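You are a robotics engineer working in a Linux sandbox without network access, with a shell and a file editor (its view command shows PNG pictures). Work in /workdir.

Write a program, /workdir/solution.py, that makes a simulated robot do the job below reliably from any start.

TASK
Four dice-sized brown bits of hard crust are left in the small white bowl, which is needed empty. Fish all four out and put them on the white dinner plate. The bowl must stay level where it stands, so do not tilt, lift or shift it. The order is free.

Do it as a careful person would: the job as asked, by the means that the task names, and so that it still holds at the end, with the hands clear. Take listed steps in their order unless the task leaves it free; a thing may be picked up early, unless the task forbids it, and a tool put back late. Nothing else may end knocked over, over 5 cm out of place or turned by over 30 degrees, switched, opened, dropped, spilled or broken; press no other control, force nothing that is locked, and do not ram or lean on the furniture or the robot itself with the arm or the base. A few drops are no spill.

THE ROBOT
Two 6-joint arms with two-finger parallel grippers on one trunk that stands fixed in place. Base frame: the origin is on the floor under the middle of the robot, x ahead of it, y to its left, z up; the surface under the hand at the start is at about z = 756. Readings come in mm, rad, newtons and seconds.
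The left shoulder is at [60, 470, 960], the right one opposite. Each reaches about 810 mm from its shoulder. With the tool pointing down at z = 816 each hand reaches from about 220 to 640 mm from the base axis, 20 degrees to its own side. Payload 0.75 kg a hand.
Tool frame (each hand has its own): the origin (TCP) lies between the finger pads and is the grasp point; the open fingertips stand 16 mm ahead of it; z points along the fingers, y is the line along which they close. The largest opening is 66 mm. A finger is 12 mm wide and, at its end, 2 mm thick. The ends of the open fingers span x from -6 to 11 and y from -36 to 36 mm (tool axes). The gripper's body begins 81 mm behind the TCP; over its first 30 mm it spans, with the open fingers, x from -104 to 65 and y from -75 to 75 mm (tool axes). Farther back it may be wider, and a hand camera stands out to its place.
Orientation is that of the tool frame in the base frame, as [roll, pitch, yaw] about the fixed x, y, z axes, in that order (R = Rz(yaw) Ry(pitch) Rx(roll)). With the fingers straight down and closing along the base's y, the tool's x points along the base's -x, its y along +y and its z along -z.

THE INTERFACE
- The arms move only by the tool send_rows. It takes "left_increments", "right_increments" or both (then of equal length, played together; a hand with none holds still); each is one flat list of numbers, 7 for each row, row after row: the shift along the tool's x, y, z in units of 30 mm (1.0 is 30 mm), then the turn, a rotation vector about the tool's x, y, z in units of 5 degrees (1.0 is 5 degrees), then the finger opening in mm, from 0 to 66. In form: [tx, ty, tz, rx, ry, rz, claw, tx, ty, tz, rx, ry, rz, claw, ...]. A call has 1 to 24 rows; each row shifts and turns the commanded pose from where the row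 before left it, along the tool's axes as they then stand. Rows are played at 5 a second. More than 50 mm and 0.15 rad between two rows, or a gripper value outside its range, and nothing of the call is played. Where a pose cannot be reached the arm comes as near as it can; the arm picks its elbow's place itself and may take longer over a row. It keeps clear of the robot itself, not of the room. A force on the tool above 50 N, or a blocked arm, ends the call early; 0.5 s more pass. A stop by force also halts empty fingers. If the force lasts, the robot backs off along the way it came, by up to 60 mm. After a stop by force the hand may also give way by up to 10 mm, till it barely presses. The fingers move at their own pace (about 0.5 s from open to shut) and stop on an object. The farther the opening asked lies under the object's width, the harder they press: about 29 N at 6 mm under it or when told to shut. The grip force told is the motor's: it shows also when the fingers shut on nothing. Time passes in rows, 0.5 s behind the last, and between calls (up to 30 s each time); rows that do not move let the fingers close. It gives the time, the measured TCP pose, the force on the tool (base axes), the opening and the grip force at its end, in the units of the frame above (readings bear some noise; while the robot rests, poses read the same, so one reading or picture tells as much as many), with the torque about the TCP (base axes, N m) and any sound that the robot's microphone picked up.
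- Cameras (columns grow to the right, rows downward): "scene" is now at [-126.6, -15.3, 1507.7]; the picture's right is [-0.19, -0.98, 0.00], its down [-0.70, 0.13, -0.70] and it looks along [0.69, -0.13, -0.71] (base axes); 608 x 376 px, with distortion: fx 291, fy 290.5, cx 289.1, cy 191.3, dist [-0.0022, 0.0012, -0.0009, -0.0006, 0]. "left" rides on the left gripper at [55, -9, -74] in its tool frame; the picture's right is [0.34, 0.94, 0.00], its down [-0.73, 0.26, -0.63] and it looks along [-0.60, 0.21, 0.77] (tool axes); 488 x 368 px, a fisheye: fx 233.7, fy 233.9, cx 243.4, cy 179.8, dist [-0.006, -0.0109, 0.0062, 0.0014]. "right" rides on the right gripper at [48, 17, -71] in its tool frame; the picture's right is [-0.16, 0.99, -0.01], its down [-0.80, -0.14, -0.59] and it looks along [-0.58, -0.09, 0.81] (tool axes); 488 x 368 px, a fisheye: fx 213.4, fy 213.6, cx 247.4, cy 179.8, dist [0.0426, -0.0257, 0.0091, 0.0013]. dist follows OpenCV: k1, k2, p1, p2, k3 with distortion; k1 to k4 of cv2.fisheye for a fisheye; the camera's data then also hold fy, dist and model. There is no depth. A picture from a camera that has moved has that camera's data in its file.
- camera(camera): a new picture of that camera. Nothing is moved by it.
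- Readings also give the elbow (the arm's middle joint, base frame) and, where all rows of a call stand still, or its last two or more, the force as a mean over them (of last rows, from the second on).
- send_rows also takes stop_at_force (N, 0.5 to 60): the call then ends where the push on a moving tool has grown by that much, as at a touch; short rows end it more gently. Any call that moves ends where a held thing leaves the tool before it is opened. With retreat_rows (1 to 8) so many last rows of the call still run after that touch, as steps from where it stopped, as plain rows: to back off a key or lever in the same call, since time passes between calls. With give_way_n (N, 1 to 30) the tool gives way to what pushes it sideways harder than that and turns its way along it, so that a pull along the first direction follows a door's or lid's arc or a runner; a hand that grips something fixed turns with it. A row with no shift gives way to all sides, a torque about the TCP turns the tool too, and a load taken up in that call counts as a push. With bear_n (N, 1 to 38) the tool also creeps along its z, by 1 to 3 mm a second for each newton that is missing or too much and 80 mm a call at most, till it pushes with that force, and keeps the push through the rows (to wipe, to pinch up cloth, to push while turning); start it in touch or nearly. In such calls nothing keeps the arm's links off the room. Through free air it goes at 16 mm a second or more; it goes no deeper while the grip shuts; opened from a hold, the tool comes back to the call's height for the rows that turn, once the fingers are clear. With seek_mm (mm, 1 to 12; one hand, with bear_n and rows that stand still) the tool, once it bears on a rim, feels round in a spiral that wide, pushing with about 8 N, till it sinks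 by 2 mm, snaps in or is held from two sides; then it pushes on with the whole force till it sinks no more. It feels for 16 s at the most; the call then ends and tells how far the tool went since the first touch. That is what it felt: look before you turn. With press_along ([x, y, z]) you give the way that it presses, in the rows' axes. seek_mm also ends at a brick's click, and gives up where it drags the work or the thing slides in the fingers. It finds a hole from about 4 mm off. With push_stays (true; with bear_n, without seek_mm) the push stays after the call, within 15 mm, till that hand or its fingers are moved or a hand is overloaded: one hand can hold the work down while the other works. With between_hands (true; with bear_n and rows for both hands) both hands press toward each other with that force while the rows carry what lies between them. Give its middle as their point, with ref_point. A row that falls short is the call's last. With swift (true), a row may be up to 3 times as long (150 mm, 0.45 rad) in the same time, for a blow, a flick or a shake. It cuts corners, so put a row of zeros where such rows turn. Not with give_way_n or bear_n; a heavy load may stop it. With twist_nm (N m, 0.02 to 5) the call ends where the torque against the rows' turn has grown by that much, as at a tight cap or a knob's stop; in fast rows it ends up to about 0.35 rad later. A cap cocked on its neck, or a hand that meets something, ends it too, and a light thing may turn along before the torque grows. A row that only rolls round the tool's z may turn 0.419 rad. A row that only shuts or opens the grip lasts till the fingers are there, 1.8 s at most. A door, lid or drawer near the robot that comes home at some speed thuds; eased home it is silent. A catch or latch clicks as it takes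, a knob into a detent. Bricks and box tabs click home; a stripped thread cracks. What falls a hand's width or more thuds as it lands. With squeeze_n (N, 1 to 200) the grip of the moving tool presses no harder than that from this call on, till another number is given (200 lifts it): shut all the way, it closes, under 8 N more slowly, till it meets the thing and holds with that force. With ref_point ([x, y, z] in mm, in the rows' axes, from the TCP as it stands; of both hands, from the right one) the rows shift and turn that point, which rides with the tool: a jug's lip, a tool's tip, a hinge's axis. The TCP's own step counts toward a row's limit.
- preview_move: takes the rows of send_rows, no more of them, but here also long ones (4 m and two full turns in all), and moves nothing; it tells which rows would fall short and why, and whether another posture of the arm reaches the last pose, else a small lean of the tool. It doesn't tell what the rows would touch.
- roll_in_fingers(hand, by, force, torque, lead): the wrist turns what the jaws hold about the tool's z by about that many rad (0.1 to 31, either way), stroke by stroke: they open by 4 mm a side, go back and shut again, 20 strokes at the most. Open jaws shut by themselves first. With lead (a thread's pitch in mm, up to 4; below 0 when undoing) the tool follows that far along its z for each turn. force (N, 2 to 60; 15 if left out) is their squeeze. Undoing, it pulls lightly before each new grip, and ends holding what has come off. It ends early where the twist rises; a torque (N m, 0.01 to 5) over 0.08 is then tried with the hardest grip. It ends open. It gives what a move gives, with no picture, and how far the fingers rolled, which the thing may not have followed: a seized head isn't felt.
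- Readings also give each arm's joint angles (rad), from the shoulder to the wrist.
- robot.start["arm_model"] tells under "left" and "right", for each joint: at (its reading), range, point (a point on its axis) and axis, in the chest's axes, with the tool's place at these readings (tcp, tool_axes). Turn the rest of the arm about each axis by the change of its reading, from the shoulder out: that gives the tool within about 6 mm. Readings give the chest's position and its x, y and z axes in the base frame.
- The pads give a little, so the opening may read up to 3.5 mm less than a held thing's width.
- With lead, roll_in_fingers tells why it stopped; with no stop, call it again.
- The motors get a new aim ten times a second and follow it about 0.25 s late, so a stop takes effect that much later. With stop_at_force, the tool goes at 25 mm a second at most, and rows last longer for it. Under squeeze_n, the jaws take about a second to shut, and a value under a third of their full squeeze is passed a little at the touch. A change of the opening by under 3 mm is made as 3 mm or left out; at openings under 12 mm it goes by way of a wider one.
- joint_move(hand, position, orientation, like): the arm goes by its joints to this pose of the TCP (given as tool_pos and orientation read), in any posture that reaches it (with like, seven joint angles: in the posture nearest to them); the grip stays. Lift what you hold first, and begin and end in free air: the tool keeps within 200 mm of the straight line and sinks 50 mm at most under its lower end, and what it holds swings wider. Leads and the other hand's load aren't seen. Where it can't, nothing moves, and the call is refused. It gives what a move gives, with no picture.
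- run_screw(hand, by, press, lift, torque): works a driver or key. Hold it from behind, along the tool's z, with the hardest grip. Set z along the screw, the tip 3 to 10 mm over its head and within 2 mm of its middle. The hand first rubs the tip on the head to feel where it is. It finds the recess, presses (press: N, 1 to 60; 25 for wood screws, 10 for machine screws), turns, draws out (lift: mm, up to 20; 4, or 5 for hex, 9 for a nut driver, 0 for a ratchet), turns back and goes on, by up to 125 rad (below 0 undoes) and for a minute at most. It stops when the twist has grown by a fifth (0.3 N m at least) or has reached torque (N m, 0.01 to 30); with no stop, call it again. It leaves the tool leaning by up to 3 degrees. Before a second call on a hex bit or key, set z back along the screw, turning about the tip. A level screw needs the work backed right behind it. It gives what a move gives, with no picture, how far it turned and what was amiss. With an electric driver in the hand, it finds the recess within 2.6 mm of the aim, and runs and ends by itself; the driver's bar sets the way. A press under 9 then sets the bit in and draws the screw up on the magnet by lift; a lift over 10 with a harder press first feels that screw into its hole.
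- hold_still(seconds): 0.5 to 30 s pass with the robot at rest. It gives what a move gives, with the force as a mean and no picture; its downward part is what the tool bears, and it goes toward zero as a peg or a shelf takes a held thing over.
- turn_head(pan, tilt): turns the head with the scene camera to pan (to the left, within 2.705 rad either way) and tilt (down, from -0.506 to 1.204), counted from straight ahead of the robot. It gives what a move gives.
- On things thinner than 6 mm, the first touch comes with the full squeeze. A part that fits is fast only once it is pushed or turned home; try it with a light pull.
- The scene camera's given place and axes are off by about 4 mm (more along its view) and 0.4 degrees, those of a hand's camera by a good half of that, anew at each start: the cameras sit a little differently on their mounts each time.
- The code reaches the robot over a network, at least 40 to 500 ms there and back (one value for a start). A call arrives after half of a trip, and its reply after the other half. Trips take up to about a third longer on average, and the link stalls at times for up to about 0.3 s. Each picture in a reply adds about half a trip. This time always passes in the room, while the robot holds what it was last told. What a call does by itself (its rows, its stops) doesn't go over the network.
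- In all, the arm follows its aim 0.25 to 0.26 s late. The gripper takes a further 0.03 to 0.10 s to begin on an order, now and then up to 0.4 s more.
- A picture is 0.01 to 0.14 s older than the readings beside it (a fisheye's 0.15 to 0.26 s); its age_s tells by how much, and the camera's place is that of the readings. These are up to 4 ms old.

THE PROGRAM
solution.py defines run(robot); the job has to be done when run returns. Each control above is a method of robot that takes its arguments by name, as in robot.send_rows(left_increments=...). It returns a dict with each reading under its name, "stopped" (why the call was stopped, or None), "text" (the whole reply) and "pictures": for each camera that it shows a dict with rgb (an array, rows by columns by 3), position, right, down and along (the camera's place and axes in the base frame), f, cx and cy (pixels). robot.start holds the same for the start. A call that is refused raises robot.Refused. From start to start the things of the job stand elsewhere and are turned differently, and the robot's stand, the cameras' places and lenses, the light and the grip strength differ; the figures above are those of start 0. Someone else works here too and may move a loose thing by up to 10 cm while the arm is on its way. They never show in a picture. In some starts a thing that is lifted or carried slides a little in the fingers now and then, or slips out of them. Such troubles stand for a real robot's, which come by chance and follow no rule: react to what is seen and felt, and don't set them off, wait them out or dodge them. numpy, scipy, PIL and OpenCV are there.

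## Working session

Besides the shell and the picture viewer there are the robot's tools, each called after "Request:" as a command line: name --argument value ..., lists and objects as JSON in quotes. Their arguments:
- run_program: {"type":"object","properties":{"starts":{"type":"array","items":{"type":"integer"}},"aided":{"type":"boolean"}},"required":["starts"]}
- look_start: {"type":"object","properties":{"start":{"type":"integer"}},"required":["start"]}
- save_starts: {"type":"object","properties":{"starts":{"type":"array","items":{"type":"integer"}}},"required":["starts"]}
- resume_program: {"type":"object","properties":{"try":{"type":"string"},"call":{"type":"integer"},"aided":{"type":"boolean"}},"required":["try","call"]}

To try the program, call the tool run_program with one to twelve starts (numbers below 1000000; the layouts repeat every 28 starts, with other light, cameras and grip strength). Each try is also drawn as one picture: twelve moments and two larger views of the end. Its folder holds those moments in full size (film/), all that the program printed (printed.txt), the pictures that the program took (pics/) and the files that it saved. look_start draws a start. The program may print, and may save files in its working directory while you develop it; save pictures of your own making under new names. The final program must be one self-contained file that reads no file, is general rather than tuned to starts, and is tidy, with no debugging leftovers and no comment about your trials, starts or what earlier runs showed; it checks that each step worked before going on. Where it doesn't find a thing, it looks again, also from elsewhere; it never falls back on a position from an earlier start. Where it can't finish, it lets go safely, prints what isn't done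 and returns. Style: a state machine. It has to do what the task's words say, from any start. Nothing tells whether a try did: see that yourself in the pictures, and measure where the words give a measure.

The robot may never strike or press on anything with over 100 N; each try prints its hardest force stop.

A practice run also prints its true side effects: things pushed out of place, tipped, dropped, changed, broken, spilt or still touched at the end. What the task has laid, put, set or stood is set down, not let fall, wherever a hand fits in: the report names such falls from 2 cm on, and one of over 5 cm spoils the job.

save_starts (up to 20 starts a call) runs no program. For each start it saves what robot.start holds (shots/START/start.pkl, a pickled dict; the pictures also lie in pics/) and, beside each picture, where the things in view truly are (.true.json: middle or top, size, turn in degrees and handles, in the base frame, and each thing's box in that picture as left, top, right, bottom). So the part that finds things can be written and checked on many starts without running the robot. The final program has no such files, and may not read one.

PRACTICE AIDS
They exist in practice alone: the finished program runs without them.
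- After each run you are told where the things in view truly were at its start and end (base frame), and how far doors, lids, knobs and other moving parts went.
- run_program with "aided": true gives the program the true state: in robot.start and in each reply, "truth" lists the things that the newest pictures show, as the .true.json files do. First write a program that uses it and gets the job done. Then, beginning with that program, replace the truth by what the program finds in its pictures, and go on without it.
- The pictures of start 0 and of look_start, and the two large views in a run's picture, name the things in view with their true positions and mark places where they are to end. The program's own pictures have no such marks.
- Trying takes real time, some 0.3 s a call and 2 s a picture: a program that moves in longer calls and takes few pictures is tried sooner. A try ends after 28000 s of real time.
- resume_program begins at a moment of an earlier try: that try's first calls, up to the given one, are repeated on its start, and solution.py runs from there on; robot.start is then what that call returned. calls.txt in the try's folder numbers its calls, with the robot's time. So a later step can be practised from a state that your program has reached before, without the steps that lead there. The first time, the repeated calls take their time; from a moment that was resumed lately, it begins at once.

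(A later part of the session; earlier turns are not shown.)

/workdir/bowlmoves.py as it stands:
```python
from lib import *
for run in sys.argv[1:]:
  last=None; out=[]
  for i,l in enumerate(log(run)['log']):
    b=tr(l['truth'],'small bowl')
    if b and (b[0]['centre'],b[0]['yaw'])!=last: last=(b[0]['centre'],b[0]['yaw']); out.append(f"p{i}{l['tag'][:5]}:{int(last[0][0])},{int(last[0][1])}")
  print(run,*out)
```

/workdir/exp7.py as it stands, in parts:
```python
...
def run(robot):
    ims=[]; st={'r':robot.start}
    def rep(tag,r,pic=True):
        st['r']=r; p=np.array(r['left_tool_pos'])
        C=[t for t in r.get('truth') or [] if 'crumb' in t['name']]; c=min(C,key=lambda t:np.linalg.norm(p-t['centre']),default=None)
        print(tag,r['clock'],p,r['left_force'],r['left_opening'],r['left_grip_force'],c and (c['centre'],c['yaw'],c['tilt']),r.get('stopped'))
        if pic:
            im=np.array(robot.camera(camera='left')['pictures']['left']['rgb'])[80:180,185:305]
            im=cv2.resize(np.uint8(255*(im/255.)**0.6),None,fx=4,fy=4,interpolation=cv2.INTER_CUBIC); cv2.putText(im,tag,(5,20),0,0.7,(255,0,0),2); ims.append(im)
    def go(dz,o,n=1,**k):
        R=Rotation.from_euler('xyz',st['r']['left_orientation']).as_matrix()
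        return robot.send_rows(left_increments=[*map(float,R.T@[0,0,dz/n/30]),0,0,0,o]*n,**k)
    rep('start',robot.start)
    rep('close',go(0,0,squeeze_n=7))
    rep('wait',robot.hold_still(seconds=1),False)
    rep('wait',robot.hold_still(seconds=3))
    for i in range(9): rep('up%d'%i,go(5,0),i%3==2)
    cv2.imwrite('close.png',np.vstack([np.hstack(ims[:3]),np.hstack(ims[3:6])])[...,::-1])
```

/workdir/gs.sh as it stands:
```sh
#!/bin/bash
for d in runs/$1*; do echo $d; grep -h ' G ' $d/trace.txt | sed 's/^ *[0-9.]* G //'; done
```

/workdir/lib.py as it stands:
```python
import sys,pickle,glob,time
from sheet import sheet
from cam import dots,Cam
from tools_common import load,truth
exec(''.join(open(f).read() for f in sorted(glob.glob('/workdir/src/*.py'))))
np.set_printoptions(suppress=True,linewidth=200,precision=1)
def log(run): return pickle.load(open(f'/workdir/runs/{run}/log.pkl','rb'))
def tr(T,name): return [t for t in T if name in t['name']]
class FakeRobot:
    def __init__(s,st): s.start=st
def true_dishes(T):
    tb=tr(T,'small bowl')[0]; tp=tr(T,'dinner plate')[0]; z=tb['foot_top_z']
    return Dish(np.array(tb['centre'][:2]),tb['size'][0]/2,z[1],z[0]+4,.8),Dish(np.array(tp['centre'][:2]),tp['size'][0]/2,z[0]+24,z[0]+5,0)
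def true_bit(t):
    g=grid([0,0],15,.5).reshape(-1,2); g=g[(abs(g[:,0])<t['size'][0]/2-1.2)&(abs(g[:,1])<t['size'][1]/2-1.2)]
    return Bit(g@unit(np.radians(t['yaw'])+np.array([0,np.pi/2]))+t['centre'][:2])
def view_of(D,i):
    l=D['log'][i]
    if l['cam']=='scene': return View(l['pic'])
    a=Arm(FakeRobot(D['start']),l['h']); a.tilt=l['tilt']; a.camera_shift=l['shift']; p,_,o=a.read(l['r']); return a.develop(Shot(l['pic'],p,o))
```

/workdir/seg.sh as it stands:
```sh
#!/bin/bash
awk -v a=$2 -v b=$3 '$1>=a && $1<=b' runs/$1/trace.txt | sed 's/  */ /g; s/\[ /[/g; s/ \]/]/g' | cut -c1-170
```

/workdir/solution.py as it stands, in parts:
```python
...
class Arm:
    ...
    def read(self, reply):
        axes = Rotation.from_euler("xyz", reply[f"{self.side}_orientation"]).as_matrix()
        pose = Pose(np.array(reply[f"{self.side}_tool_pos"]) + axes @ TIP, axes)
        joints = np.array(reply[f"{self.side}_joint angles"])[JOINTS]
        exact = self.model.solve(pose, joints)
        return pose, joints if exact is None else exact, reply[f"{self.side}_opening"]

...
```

Request:
run_program --starts '[10,1,3]' --aided true

```text
start 10: the program ran to its end; ended at 501 s after 460 calls; force stops 0; side effects: none; picture: runs/016_start10/film.png
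truly, at the start (base frame, mm): crumb of crust middle [424.0, 44.0, 774.0], turned 72.0 degrees; dinner plate middle [644.0, 142.0, 778.0], turned 1.0 degrees; crumb of crust middle [428.0, 80.0, 774.0], turned -74.0 degrees; crumb of crust middle [387.0, 32.0, 774.0], turned -13.0 degrees; crumb of crust middle [382.0, 74.0, 773.0], turned -67.0 degrees; small bowl middle [414.0, 58.0, 795.0], turned 88.0 degrees; badge press lever middle [563.0, -53.0, 883.0], turned to -0.0 degrees (shut 0.0, open 21.0); nail polish cap middle [496.0, -221.0, 822.0], turned -76.0 degrees; nail polish bottle middle [496.0, -221.0, 789.0], turned -76.0 degrees; badge blank middle [546.0, -177.0, 770.0], turned -95.0 degrees; badge press middle [606.0, -59.0, 836.0], turned -98.0 degrees; gel polish cap middle [599.0, -255.0, 822.0], turned -95.0 degrees; top coat cap middle [565.0, -302.0, 822.0], turned -95.0 degrees; eraser middle [416.0, 367.0, 771.0], turned 137.0 degrees; badge blank middle [628.0, -185.0, 770.0], turned -81.0 degrees; gel polish bottle middle [599.0, -255.0, 789.0], turned -95.0 degrees
truly, at the end (base frame, mm): crumb of crust middle [620.0, 160.0, 780.0], turned -152.0 degrees; dinner plate middle [645.0, 142.0, 778.0], turned 1.0 degrees; crumb of crust middle [626.0, 146.0, 776.0], turned -143.0 degrees; crumb of crust middle [386.0, 19.0, 774.0], turned -14.0 degrees; crumb of crust middle [380.0, 61.0, 773.0], turned -70.0 degrees; small bowl middle [408.0, 43.0, 795.0], turned 87.0 degrees; badge press lever middle [563.0, -53.0, 883.0], turned to -0.0 degrees (shut 0.0, open 21.0); badge press middle [606.0, -59.0, 836.0], turned -98.0 degrees; blank coaster middle [494.0, 284.0, 769.0], turned 110.0 degrees; nail polish cap middle [496.0, -221.0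, 822.0], turned -76.0 degrees; badge blank middle [546.0, -177.0, 770.0], turned -95.0 degrees; nail polish bottle middle [496.0, -221.0, 789.0], turned -76.0 degrees; eraser middle [416.0, 367.0, 771.0], turned 137.0 degrees; top coat cap middle [565.0, -302.0, 822.0], turned -95.0 degrees; badge blank middle [628.0, -185.0, 770.0], turned -81.0 degrees; label maker z key middle [549.0, -417.0, 801.0], slid to -0.0 (shut 0.0, open 2.0)
truly, parts that move: badge press lever turns from 0 (shut) to 21 (open) degrees: -0 at the start, -0 to -0 on the way, -0 at the end; label maker z key slides from 0 (shut) to 2 (open) mm: -0 at the start, -0 to -0 on the way, -0 at the end; label maker x key slides from 0 (shut) to 2 (open) mm: -0 at the start, -0 to -0 on the way, -0 at the end; label maker c key slides from 0 (shut) to 2 (open) mm: -0 at the start, -0 to -0 on the way, -0 at the end; label maker v key slides from 0 (shut) to 2 (open) mm: -0 at the start, -0 to -0 on the way, -0 at the end; label maker b key slides from 0 (shut) to 2 (open) mm: -0 at the start, -0 to -0 on the way, -0 at the end; heat press start button slides from 0 (shut) to 2 (open) mm: -0 at the start, -0 to -0 on the way, -0 at the end; desk top drawer slides from 0 (shut) to 447 (open) mm: 0 at the start, 0 to 0 on the way, 0 at the end
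GRASP was interrupted: stopped in row 1 (left hand): the held thing left the tool; the commanded pose is now the measured one
GRASP was interrupted: stopped in row 1 (left hand): the held thing left the tool; the commanded pose is now the measured one
GRASP was interrupted: stopped in row 1 (left hand): the held thing left the tool; the commanded pose is now the measured one
SET_DOWN was interrupted: left hand out of reach, approached as far as the arm can
SET_DOWN was interrupted: out of reach
APPROACH was interrupted: out of reach
LOCATE was interrupted: out of reach
RECOVER was interrupted: out of reach
RECOVER was interrupted: out of reach
RECOVER was interrupted: out of reach
RECOVER was interrupted: out of reach
RECOVER was interrupted: out of reach
RECOVER was interrupted: out of reach
RECOVER was interrupted: out of reach
RECOVER was interrupted: out of reach
RECOVER was interrupted: out of reach
RECOVER was interrupted: out of reach
RECOVER was interrupted: out of reach
RECOVER was interrupted: out of reach
RECOVER was interrupted: out of reach
RECOVER was interrupted: out of reach
RECOVER was interrupted: out of reach
RECOVER was interrupted: out of reach
RECOVER was interrupted: out of reach
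RECOVER was interrupted: out of reach
Not done: 0 of 4 bits are seen on the plate.
LOCATE2 SURVEY1 CHECK_B16 APPROAC15 ALIGN14 GRASP14 RECOVER25 CARRY4 SET_DOW4 CHECK_P2 WITHDRA1

start 1: the program ran to its end; ended at 217 s after 184 calls; force stops 0; side effects: crust crumb was pushed out of place; picture: runs/016_start1/film.png
truly, at the start (base frame, mm): dinner plate middle [542.0, 774.0, 770.0], turned -150.0 degrees; crumb of crust middle [403.0, 622.0, 766.0], turned 53.0 degrees; crumb of crust middle [405.0, 571.0, 766.0], turned -85.0 degrees; crumb of crust middle [368.0, 587.0, 766.0], turned 103.0 degrees; small bowl middle [404.0, 589.0, 787.0], turned 145.0 degrees; blank coaster middle [364.0, 770.0, 761.0], turned 145.0 degrees
truly, at the end (base frame, mm): crumb of crust middle [547.0, 756.0, 768.0], turned -168.0 degrees; dinner plate middle [547.0, 778.0, 770.0], turned -149.0 degrees; crumb of crust middle [553.0, 793.0, 768.0], turned 64.0 degrees; crumb of crust middle [522.0, 781.0, 768.0], turned -68.0 degrees; small bowl middle [399.0, 592.0, 787.0], turned 146.0 degrees; crumb of crust middle [574.0, 770.0, 768.0], turned 52.0 degrees; badge press lever middle [693.0, 653.0, 875.0], turned to -0.0 degrees (shut 0.0, open 21.0); heat press start button middle [657.0, 886.0, 775.0], slid to -0.0 (shut 0.0, open 2.0); badge press middle [725.0, 683.0, 828.0], turned -47.0 degrees; blank coaster middle [364.0, 770.0, 761.0], turned 145.0 degrees; gold bangle middle [488.0, 968.0, 763.0], turned -47.0 degrees; heat press platen middle [703.0, 990.0, 817.0], turned to -0.0 degrees (shut 0.0, open 80.0); heat press middle [702.0, 988.0, 788.0], turned -47.0 degrees; glue stick cap middle [361.0, 986.0, 835.0], turned -47.0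 degrees; badge blank middle [679.0, 538.0, 763.0], turned -14.0 degrees; glue stick middle [361.0, 986.0, 796.0], turned -47.0 degrees
truly, parts that move: badge press lever turns from 0 (shut) to 21 (open) degrees: -0 at the start, -0 to -0 on the way, -0 at the end; desk top drawer slides from 0 (shut) to 447 (open) mm: 46.2 at the start, 46.2 to 46.2 on the way, 46.2 at the end; heat press platen turns from 0 (shut) to 80 (open) degrees: -0 at the start, -0 to -0 on the way, -0 at the end; heat press start button slides from 0 (shut) to 2 (open) mm: -0 at the start, -0 to -0 on the way, -0 at the end; jewelry cleaner lid turns from 0 (shut) to 105 (open) degrees: -0 at the start, -0 to -0 on the way, -0 at the end
LOCATE1 SURVEY1 CHECK_B6 APPROAC5 ALIGN5 GRASP4 CARRY4 SET_DOW4 CHECK_P5 WITHDRA1

start 3: the program ran to its end; ended at 386 s after 265 calls; force stops 0; side effects: none; picture: runs/016_start3/film.png
truly, at the start (base frame, mm): crumb of crust middle [377.0, -726.0, 770.0], turned 143.0 degrees; dinner plate middle [502.0, -943.0, 774.0], turned 93.0 degrees; crumb of crust middle [438.0, -717.0, 771.0], turned -24.0 degrees; crumb of crust middle [361.0, -697.0, 770.0], turned 9.0 degrees; crumb of crust middle [394.0, -686.0, 771.0], turned -43.0 degrees; small bowl middle [397.0, -708.0, 792.0], turned 28.0 degrees
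truly, at the end (base frame, mm): crumb of crust middle [531.0, -938.0, 772.0], turned 126.0 degrees; dinner plate middle [499.0, -944.0, 774.0], turned 94.0 degrees; crumb of crust middle [518.0, -963.0, 772.0], turned -156.0 degrees; crumb of crust middle [484.0, -937.0, 772.0], turned 105.0 degrees; crumb of crust middle [505.0, -912.0, 772.0], turned -94.0 degrees; small bowl middle [404.0, -717.0, 792.0], turned 27.0 degrees; badge press lever middle [314.0, -982.0, 879.0], turned to -0.0 degrees (shut 0.0, open 21.0); heat press start button middle [522.0, -1091.0, 779.0], slid to -0.0 (shut 0.0, open 2.0); badge press middle [318.0, -1025.0, 832.0], turned -174.0 degrees; blank coaster middle [563.0, -770.0, 765.0], turned 15.0 degrees; gold bangle middle [688.0, -1003.0, 766.0], turned -174.0 degrees; silver ring middle [371.0, -1135.0, 766.0], turned -174.0 degrees; heat press platen middle [579.0, -1190.0, 821.0], turned to -0.0 degrees (shut 0.0, open 80.0); heat press middle [578.0, -1188.0, 792.0], turned -174.0 degrees; glue stick cap middle [779.0, -912.0, 839.0], turned -174.0 degrees; glue stick middle [779.0, -912.0, 800.0], turned -174.0 degrees
truly, parts that move: badge press lever turns from 0 (shut) to 21 (open) degrees: -0 at the start, -0 to -0 on the way, -0 at the end; desk top drawer slides from 0 (shut) to 447 (open) mm: 0 at the start, 0 to 0 on the way, 0 at the end; heat press start button slides from 0 (shut) to 2 (open) mm: -0 at the start, -0 to -0 on the way, -0 at the end; jewelry cleaner lid turns from 0 (shut) to 105 (open) degrees: -0 at the start, -0 to -0 on the way, -0 at the end; heat press platen turns from 0 (shut) to 80 (open) degrees: -0 at the start, -0 to -0 on the way, -0 at the end
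GRASP was interrupted: stopped in row 1 (right hand): the held thing left the tool; the commanded pose is now the measured one
GRASP was interrupted: stopped in row 1 (right hand): the held thing left the tool; the commanded pose is now the measured one
RECOVER was interrupted: stopped in row 6 (right hand): the held thing left the tool; the commanded pose is now the measured one
SET_DOWN was interrupted: out of reach
SET_DOWN was interrupted: out of reach
LOCATE1 SURVEY1 CHECK_B8 APPROAC7 ALIGN7 GRASP6 RECOVER5 CARRY5 SET_DOW5 CHECK_P4 WITHDRA1
```

```bash
cd /workdir && ./gs.sh 016; python3 bowlmoves.py 016_start10 016_start1 016_start3
```

```text
runs/016_start1
25s l9,0 o26 room8 $0 c22x12 a-7 r18 felt-3.1 e0,-1 |z+0.7 >z+0.9 o11.2 g2 a-5 t2 |z+0.3 >z+0.3 o13.0 g2 a-4 t0 |z+7.3 o10.8 >10.8 bowl 0+2+0+0 25s ok
82s l20,3 o30 room4 $3 c20x12 a12 r33 felt+6.7 e0,1 |z+0.9 >z+0.8 o9.0 g22 a-3 t0 |z-0.6 >z-0.7 o9.7 g5 a-3 t0 |z+4.2 o10.1 >10.1 bowl 1+1+1+0 14s ok
124s l23,0 o33 room5 $5 c18x12 a79 r35 felt+1.9 e-0,-0 |z+0.6 >z+0.9 o16.2 g4 a80 t0 |z+0.2 >z-0.1 o16.2 g4 a81 t0 |z+5.8 o16.2 >16.2 bowl 0+1+1+0 17s ok
181s l29,3 o32 room8 $7 c17x11 a82 r40 felt+1.9 e0,-1 |z+1.2 >z+1.6 o11.2 g4 a-81 t1 |z-0.3 >z-0.8 o9.0 g11 a-59 t1 |z+7.0 o9.0 >9.0 bowl 1+2+1+1 16s ok
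runs/016_start10
29s l-9,-3 o25 room7 $3 c17x11 a-9 r17 felt-3.5 e2,-0 |z+1.8 >z+6.4 o0.0 g19 a-41 t0 |z+10.5 o0.0 >0.0 bowl 1+0+0 20s State.CHECK_BOWL
68s l14,0 o26 room10 $3 c17x11 a-11 r20 felt-4.1 e0,2 |z+3.9 >z+7.8 o0.0 g17 a-24 t0 |z+14.4 o0.0 >0.0 bowl 1+1+0 22s State.CHECK_BOWL
99s l14,0 o26 room12 $1 c17x11 a-19 r19 felt-4.2 e-3,-0 |z+1.7 >z+7.4 o0.0 g2 a-36 t0 |z+14.4 o0.0 >0.0 bowl 0+0+0 23s State.CHECK_BOWL
131s l3,0 o26 room13 $0 c17x11 a-21 r7 felt-2.8 e-1,-1 |z+0.7 >z+2.5 o9.7 g14 a-30 t15 |z-0.2 >z-0.1 o12.3 g2 a-31 t0 >0.0 bowl 1+0+0+0 21s INT
162s l6,0 o27 room13 $1 c17x11 a-36 r10 felt-3.3 e-1,1 |z+2.8 >z+8.2 o0.0 g0 a-30 t0 |z+14.0 o0.0 >0.0 bowl 1+26+0 21s State.CHECK_BOWL
192s l9,0 o27 room6 $1 c17x11 a-35 r17 felt-3.2 e-1,-1 |z+1.5 >0.0 bowl 1+0 13s INT
216s l9,3 o27 room5 $1 c17x11 a-27 r19 felt-3.4 e-1,-1 |z+3.9 >z+7.9 o0.0 g3 a-25 t0 |z+15.7 o0.0 >0.0 bowl 1+1+0 22s State.CHECK_BOWL
247s l9,6 o26 room7 $2 c17x11 a-21 r20 felt-3.1 e0,-0 |z+1.2 >z+10.8 o0.0 g12 a-25 t0 |z+15.5 o0.0 >0.0 bowl 0+9+0 21s State.CHECK_BOWL
277s l9,6 o27 room6 $2 c17x11 a-27 r23 felt-3.3 e-2,-1 |z+2.8 >z+6.8 o0.0 g6 a-30 t0 |z+11.2 o0.0 >0.0 bowl 1+0+0 20s State.CHECK_BOWL
306s l9,6 o23 room5 $4 c17x11 a-30 r24 felt-3.4 e-1,-0 |z+1.2 >0.0 bowl 2+0 15s INT
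332s l6,9 o27 room6 $5 c17x11 a-30 r25 felt-2.7 e-0,0 |z+3.5 >z+5.6 o0.0 g4 a-29 t0 |z+10.3 o0.0 >0.0 bowl 1+0+0 19s State.CHECK_BOWL
369s l20,3 o24 room6 $6 c19x13 a4 r33 felt+0.4 e1,2 |z+2.5 >z+5.1 o0.0 g0 a4 t0 |z+10.8 o0.0 >0.0 bowl 1+0+0 16s State.CHECK_BOWL
396s l14,-3 o30 room6 $4 c19x11 a-36 r29 felt-0.6 e-2,-2 |z+1.3 >z+2.4 o12.5 g2 a-34 t7 |z+0.1 >z-0.1 o8.8 g19 a-4 t2 |z+7.9 o9.9 >9.9 bowl 0+1+1+0 20s ok
451s l20,-3 o32 room6 $5 c17x11 a62 r29 felt-1.0 e1,-5 |z+0.7 >z+1.7 o17.6 g4 a47 t0 |z-0.0 >z-0.1 o17.8 g3 a47 t0 |z+9.3 o17.8 >17.8 bowl 2+1+0+0 18s ok
runs/016_start3
44s l-14,0 o30 room6 $1 c19x12 a-11 r26 felt-5.1 e2,2 |z+1.2 >z+2.3 o7.8 g22 a0 t2 |z+0.4 >z+0.3 o10.0 g3 a1 t0 >0.0 bowl 4+1+1+2 29s INT
86s l-14,3 o28 room6 $1 c19x12 a-1 r32 felt-4.1 e1,2 |z+1.3 >z+2.6 o7.7 g9 a1 t0 |z+0.6 >z+0.5 o9.5 g2 a-0 t0 >6.3 bowl 2+1+1+2 30s INT
140s l17,0 o27 room4 $1 c19x12 a-1 r35 felt-4.6 e-3,-0 |z+0.9 >z+2.6 o8.2 g22 a3 t8 |z+0.1 >z+0.0 o10.7 g3 a2 t1 |z+4.2 o10.5 >10.5 bowl 2+2+1+0 29s ok
207s l11,0 o33 room6 $4 c18x12 a75 r26 felt+1.6 e1,-1 |z+0.6 >z+2.2 o17.7 g4 a76 t0 |z+0.2 >z+0.2 o17.9 g3 a76 t0 |z+6.5 o17.9 >17.9 bowl 1+0+3+0 24s ok
264s l29,0 o33 room7 $4 c23x12 a-29 r38 felt+3.9 e5,-1 |z+0.7 >z+3.3 o11.9 g3 a-22 t4 |z+0.3 >z+0.3 o11.4 g10 a-12 t1 |z+4.9 o11.2 >11.2 bowl 2+0+1+0 19s ok
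329s l23,0 o28 room6 $2 c19x11 a13 r42 felt-1.6 e-3,2 |z+0.6 >z+0.8 o9.5 g9 a5 t0 |z+0.4 >z+0.2 o9.9 g3 a5 t0 |z+4.9 o10.0 >10.0 bowl 2+4+2+1 25s ok
016_start10 p0LOCAT:414,58 p9CHECK:414,57 p12CHECK:415,55 p15CHECK:415,55 p18CHECK:416,54 p21CHECK:392,47 p24CHECK:393,46 p27CHECK:394,46 p30CHECK:403,47 p33CHECK:404,47 p36CHECK:405,45 p39CHECK:406,45 p42CHECK:406,44 p45CARRY:408,42 p53CARRY:408,43
016_start1 p0LOCAT:404,589 p9CARRY:402,589 p15CARRY:400,591 p21CARRY:400,592 p30CARRY:399,592
016_start3 p0LOCAT:397,-708 p12CHECK:402,-711 p15CHECK:405,-711 p18CARRY:404,-713 p25CARRY:403,-712 p31CARRY:406,-712 p37CARRY:404,-717
```

```bash
cd /workdir && ./seg.sh 016_start10 36 49 | cut -c1-120; awk '$2>38 && $2<46' runs/016_start10/calls.txt | tr '\n' ';'; python3 - <<'EOF'
s=open('exp7.py').read()
i=s.index("    rep('start'")
s=s[:i]+'''    rep('start',robot.start)
    for o in (18,14.5,11,7.5): rep('o%.1f'%o,go(0,o),o<15)
    for i in range(5): rep('up%d'%i,go(9,7.5),i in(2,4))
    cv2.imwrite('close.png',np.vstack([np.hstack(ims[:3]),np.hstack(ims[3:6])])[...,::-1])
'''
s=s.replace("r.get('stopped'))","[t['centre'][:2] for t in r['truth'] if 'small bowl' in t['name']],r.get('stopped'))")
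open('solution.py','w').write(s); open('exp7.py','w').write(s)
EOF
```

```text
 36.3 creep_down [424.7 49. 769.8] [-1.0, 2.2, 5.4] ([424, 44, 774], 72.0, 0, 17) [[414.0, 58.0]] o 25.3 0.2
 37.1 creep_down [424.9 48.9 769.7] [3.5, -3.2, 6.9] ([424, 43, 774], 72.0, 0, 17) [[414.0, 58.0]] o 25.3 0.9
 37.9 creep_down [425.4 48. 769.7] [4.2, -4.2, 11.2] ([425, 43, 774], 72.0, 0, 17) [[414.0, 57.0]] o 25.5 1.0
 37.9 felt -3.5
 38.8 lift_off [424.2 48.4 769.6] [17.0, -18.0, -6.5] ([425, 43, 774], 72.0, 0, 17) [[414.0, 57.0]] o 25.1 0.0
 39.6 lift_off [423.7 48.5 769.7] [7.0, -7.4, -6.6] ([425, 43, 774], 72.0, 0, 17) [[414.0, 57.0]] o 25.1 0.0
 40.4 lift_off [423.5 48.9 769.7] [-1.0, 0.1, -7.2] ([425, 43, 774], 72.0, 0, 17) [[414.0, 57.0]] o 25.1 0.1
 41.2 lift_off [424. 48.5 771.5] [7.5, -6.9, -7.6] ([425, 43, 774], 72.0, 0, 17) [[414.0, 57.0]] o 25.1 0.1
 43.3 grip [424.4 46.2 776.1] [4.8, -4.0, -5.8] ([422, 39, 774], 103.0, 0, 17) [[414.0, 57.0]] o 0.0 19.4
 44.1 lift_off [424.9 46.7 776.] [8.6, -9.2, -3.4] ([422, 39, 774], 103.0, 0, 17) [[414.0, 57.0]] o 0.0 19.8
 44.9 lift_off [424.6 47. 776.] [-1.9, 3.0, -5.9] ([422, 39, 774], 103.0, 0, 17) [[414.0, 57.0]] o 0.0 19.9
 45.8 lift_off [426. 45.9 777.6] [17.0, -18.3, -5.2] ([422, 39, 774], 103.0, 0, 17) [[414.0, 57.0]] o 0.0 19.2
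 46.6 lift_off [426.1 45.4 780.2] [15.8, -17.0, -6.0] ([422, 39, 774], 103.0, 0, 17) [[414.0, 57.0]] o 0.0 20.0
 48.6 move [426.1 45.4 845.] h-118 l[-9. -3.9] err [0.1 -0.7 1.4] F [0.7, -1.8, -7.7] o 0.0
 48.6 G 29s l-9,-3 o25 room7 $3 c17x11 a-9 r17 felt-3.5 e2,-0 |z+1.8 >z+6.4 o0.0 g19 a-41 t0 |z+10.5 o0.0 >0.0 bowl 1+0+
 48.6 CHECK_BOWL
33 38.8 s send_rows;34 39.6 s send_rows;35 40.4 s send_rows;36 41.2 s send_rows;37 43.3 s send_rows;38 44.1 s send_rows;39 44.9 s send_rows;40 45.8 s send_rows;
```

Request:
resume_program --try "016_start10" --call 31 --aided true

```text
start 10: the program ran to its end; ended at 47 s after 15 calls; force stops 0; side effects: crust crumb is still touched; picture: runs/017_start10/film.png
truly, at the start (base frame, mm): crumb of crust middle [424.0, 44.0, 774.0], turned 72.0 degrees; dinner plate middle [644.0, 142.0, 778.0], turned 1.0 degrees; crumb of crust middle [428.0, 80.0, 774.0], turned -74.0 degrees; crumb of crust middle [387.0, 32.0, 774.0], turned -13.0 degrees; crumb of crust middle [382.0, 74.0, 773.0], turned -67.0 degrees; small bowl middle [414.0, 58.0, 795.0], turned 88.0 degrees; badge press lever middle [563.0, -53.0, 883.0], turned to -0.0 degrees (shut 0.0, open 21.0); nail polish cap middle [496.0, -221.0, 822.0], turned -76.0 degrees; nail polish bottle middle [496.0, -221.0, 789.0], turned -76.0 degrees; badge blank middle [546.0, -177.0, 770.0], turned -95.0 degrees; badge press middle [606.0, -59.0, 836.0], turned -98.0 degrees; gel polish cap middle [599.0, -255.0, 822.0], turned -95.0 degrees; top coat cap middle [565.0, -302.0, 822.0], turned -95.0 degrees; eraser middle [416.0, 367.0, 771.0], turned 137.0 degrees; badge blank middle [628.0, -185.0, 770.0], turned -81.0 degrees; gel polish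 bottle middle [599.0, -255.0, 789.0], turned -95.0 degrees
truly, at the end (base frame, mm): crumb of crust middle [414.0, 51.0, 789.0], turned 67.0 degrees; dinner plate middle [644.0, 142.0, 778.0], turned 1.0 degrees; crumb of crust middle [431.0, 79.0, 774.0], turned -74.0 degrees; crumb of crust middle [385.0, 72.0, 773.0], turned -67.0 degrees; small bowl middle [418.0, 56.0, 795.0], turned 88.0 degrees; badge press lever middle [563.0, -53.0, 883.0], turned to -0.0 degrees (shut 0.0, open 21.0); badge press middle [606.0, -59.0, 836.0], turned -98.0 degrees; blank coaster middle [494.0, 284.0, 769.0], turned 110.0 degrees; badge blank middle [546.0, -177.0, 770.0], turned -95.0 degrees; nail polish bottle middle [496.0, -221.0, 789.0], turned -76.0 degrees; nail polish cap middle [496.0, -221.0, 822.0], turned -76.0 degrees; eraser middle [416.0, 367.0, 771.0], turned 137.0 degrees; badge blank middle [628.0, -185.0, 770.0], turned -81.0 degrees; desk top drawer middle [561.0, 275.0, 594.0], slid to 0.0 (shut 0.0, open 447.0); heat press start button middle [757.0, 119.0, 783.0], slid to -0.0 (shut 0.0, open 2.0); badge blank middle [686.0, -171.0, 770.0], turned -119.0 degrees
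truly, parts that move: badge press lever turns from 0 (shut) to 21 (open) degrees: -0 at the start, -0 to -0 on the way, -0 at the end; label maker z key slides from 0 (shut) to 2 (open) mm: -0 at the start, -0 to -0 on the way, -0 at the end; label maker x key slides from 0 (shut) to 2 (open) mm: -0 at the start, -0 to -0 on the way, -0 at the end; label maker c key slides from 0 (shut) to 2 (open) mm: -0 at the start, -0 to -0 on the way, -0 at the end; label maker v key slides from 0 (shut) to 2 (open) mm: -0 at the start, -0 to -0 on the way, -0 at the end; heat press start button slides from 0 (shut) to 2 (open) mm: -0 at the start, -0 to -0 on the way, -0 at the end; desk top drawer slides from 0 (shut) to 447 (open) mm: 0 at the start, 0 to 0 on the way, 0 at the end
start 37.1 [424.   47.8 786.2] [4.0, -3.4, 8.5] 25.3 0.4 ([424.0, 43.0, 774.0], 72.0, 0) [[414.0, 58.0]] None
o18.0 38.3 [424.   47.4 785.9] [10.5, -10.0, 9.5] 18.7 1.4 ([426.0, 42.0, 774.0], 72.0, 0) [[417.0, 56.0]] None
o14.5 39.2 [423.8  47.1 785.6] [11.4, -10.6, 10.7] 15.2 1.7 ([425.0, 43.0, 774.0], 70.0, 0) [[418.0, 55.0]] None
o11.0 40.4 [423.7  46.8 785.5] [10.9, -11.0, 10.8] 11.7 1.2 ([423.0, 43.0, 774.0], 68.0, 0) [[420.0, 54.0]] None
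o7.5 41.8 [424.   46.2 785.3] [10.0, -11.9, 10.5] 8.8 13.3 ([423.0, 43.0, 775.0], 67.0, 5) [[421.0, 53.0]] None
up0 43.0 [422.1  47.7 785.6] [-1.5, 1.5, 1.2] 8.6 12.7 ([421.0, 45.0, 775.0], 67.0, 5) [[419.0, 54.0]] None
up1 43.9 [419.2  50.8 785.7] [-1.9, 2.1, -2.8] 8.8 13.1 ([418.0, 48.0, 775.0], 67.0, 4) [[418.0, 55.0]] None
up2 44.7 [416.7  53.2 785.4] [-0.7, 1.1, -7.3] 8.8 13.6 ([415.0, 50.0, 775.0], 67.0, 4) [[418.0, 56.0]] None
up3 45.7 [415.6  54.1 789.7] [-0.2, -0.3, -8.7] 8.8 12.6 ([414.0, 51.0, 779.0], 67.0, 4) [[418.0, 56.0]] None
up4 46.6 [415.7  54.2 799. ] [-0.5, -0.1, -9.0] 8.8 13.3 ([414.0, 51.0, 788.0], 67.0, 4) [[418.0, 56.0]] None
```

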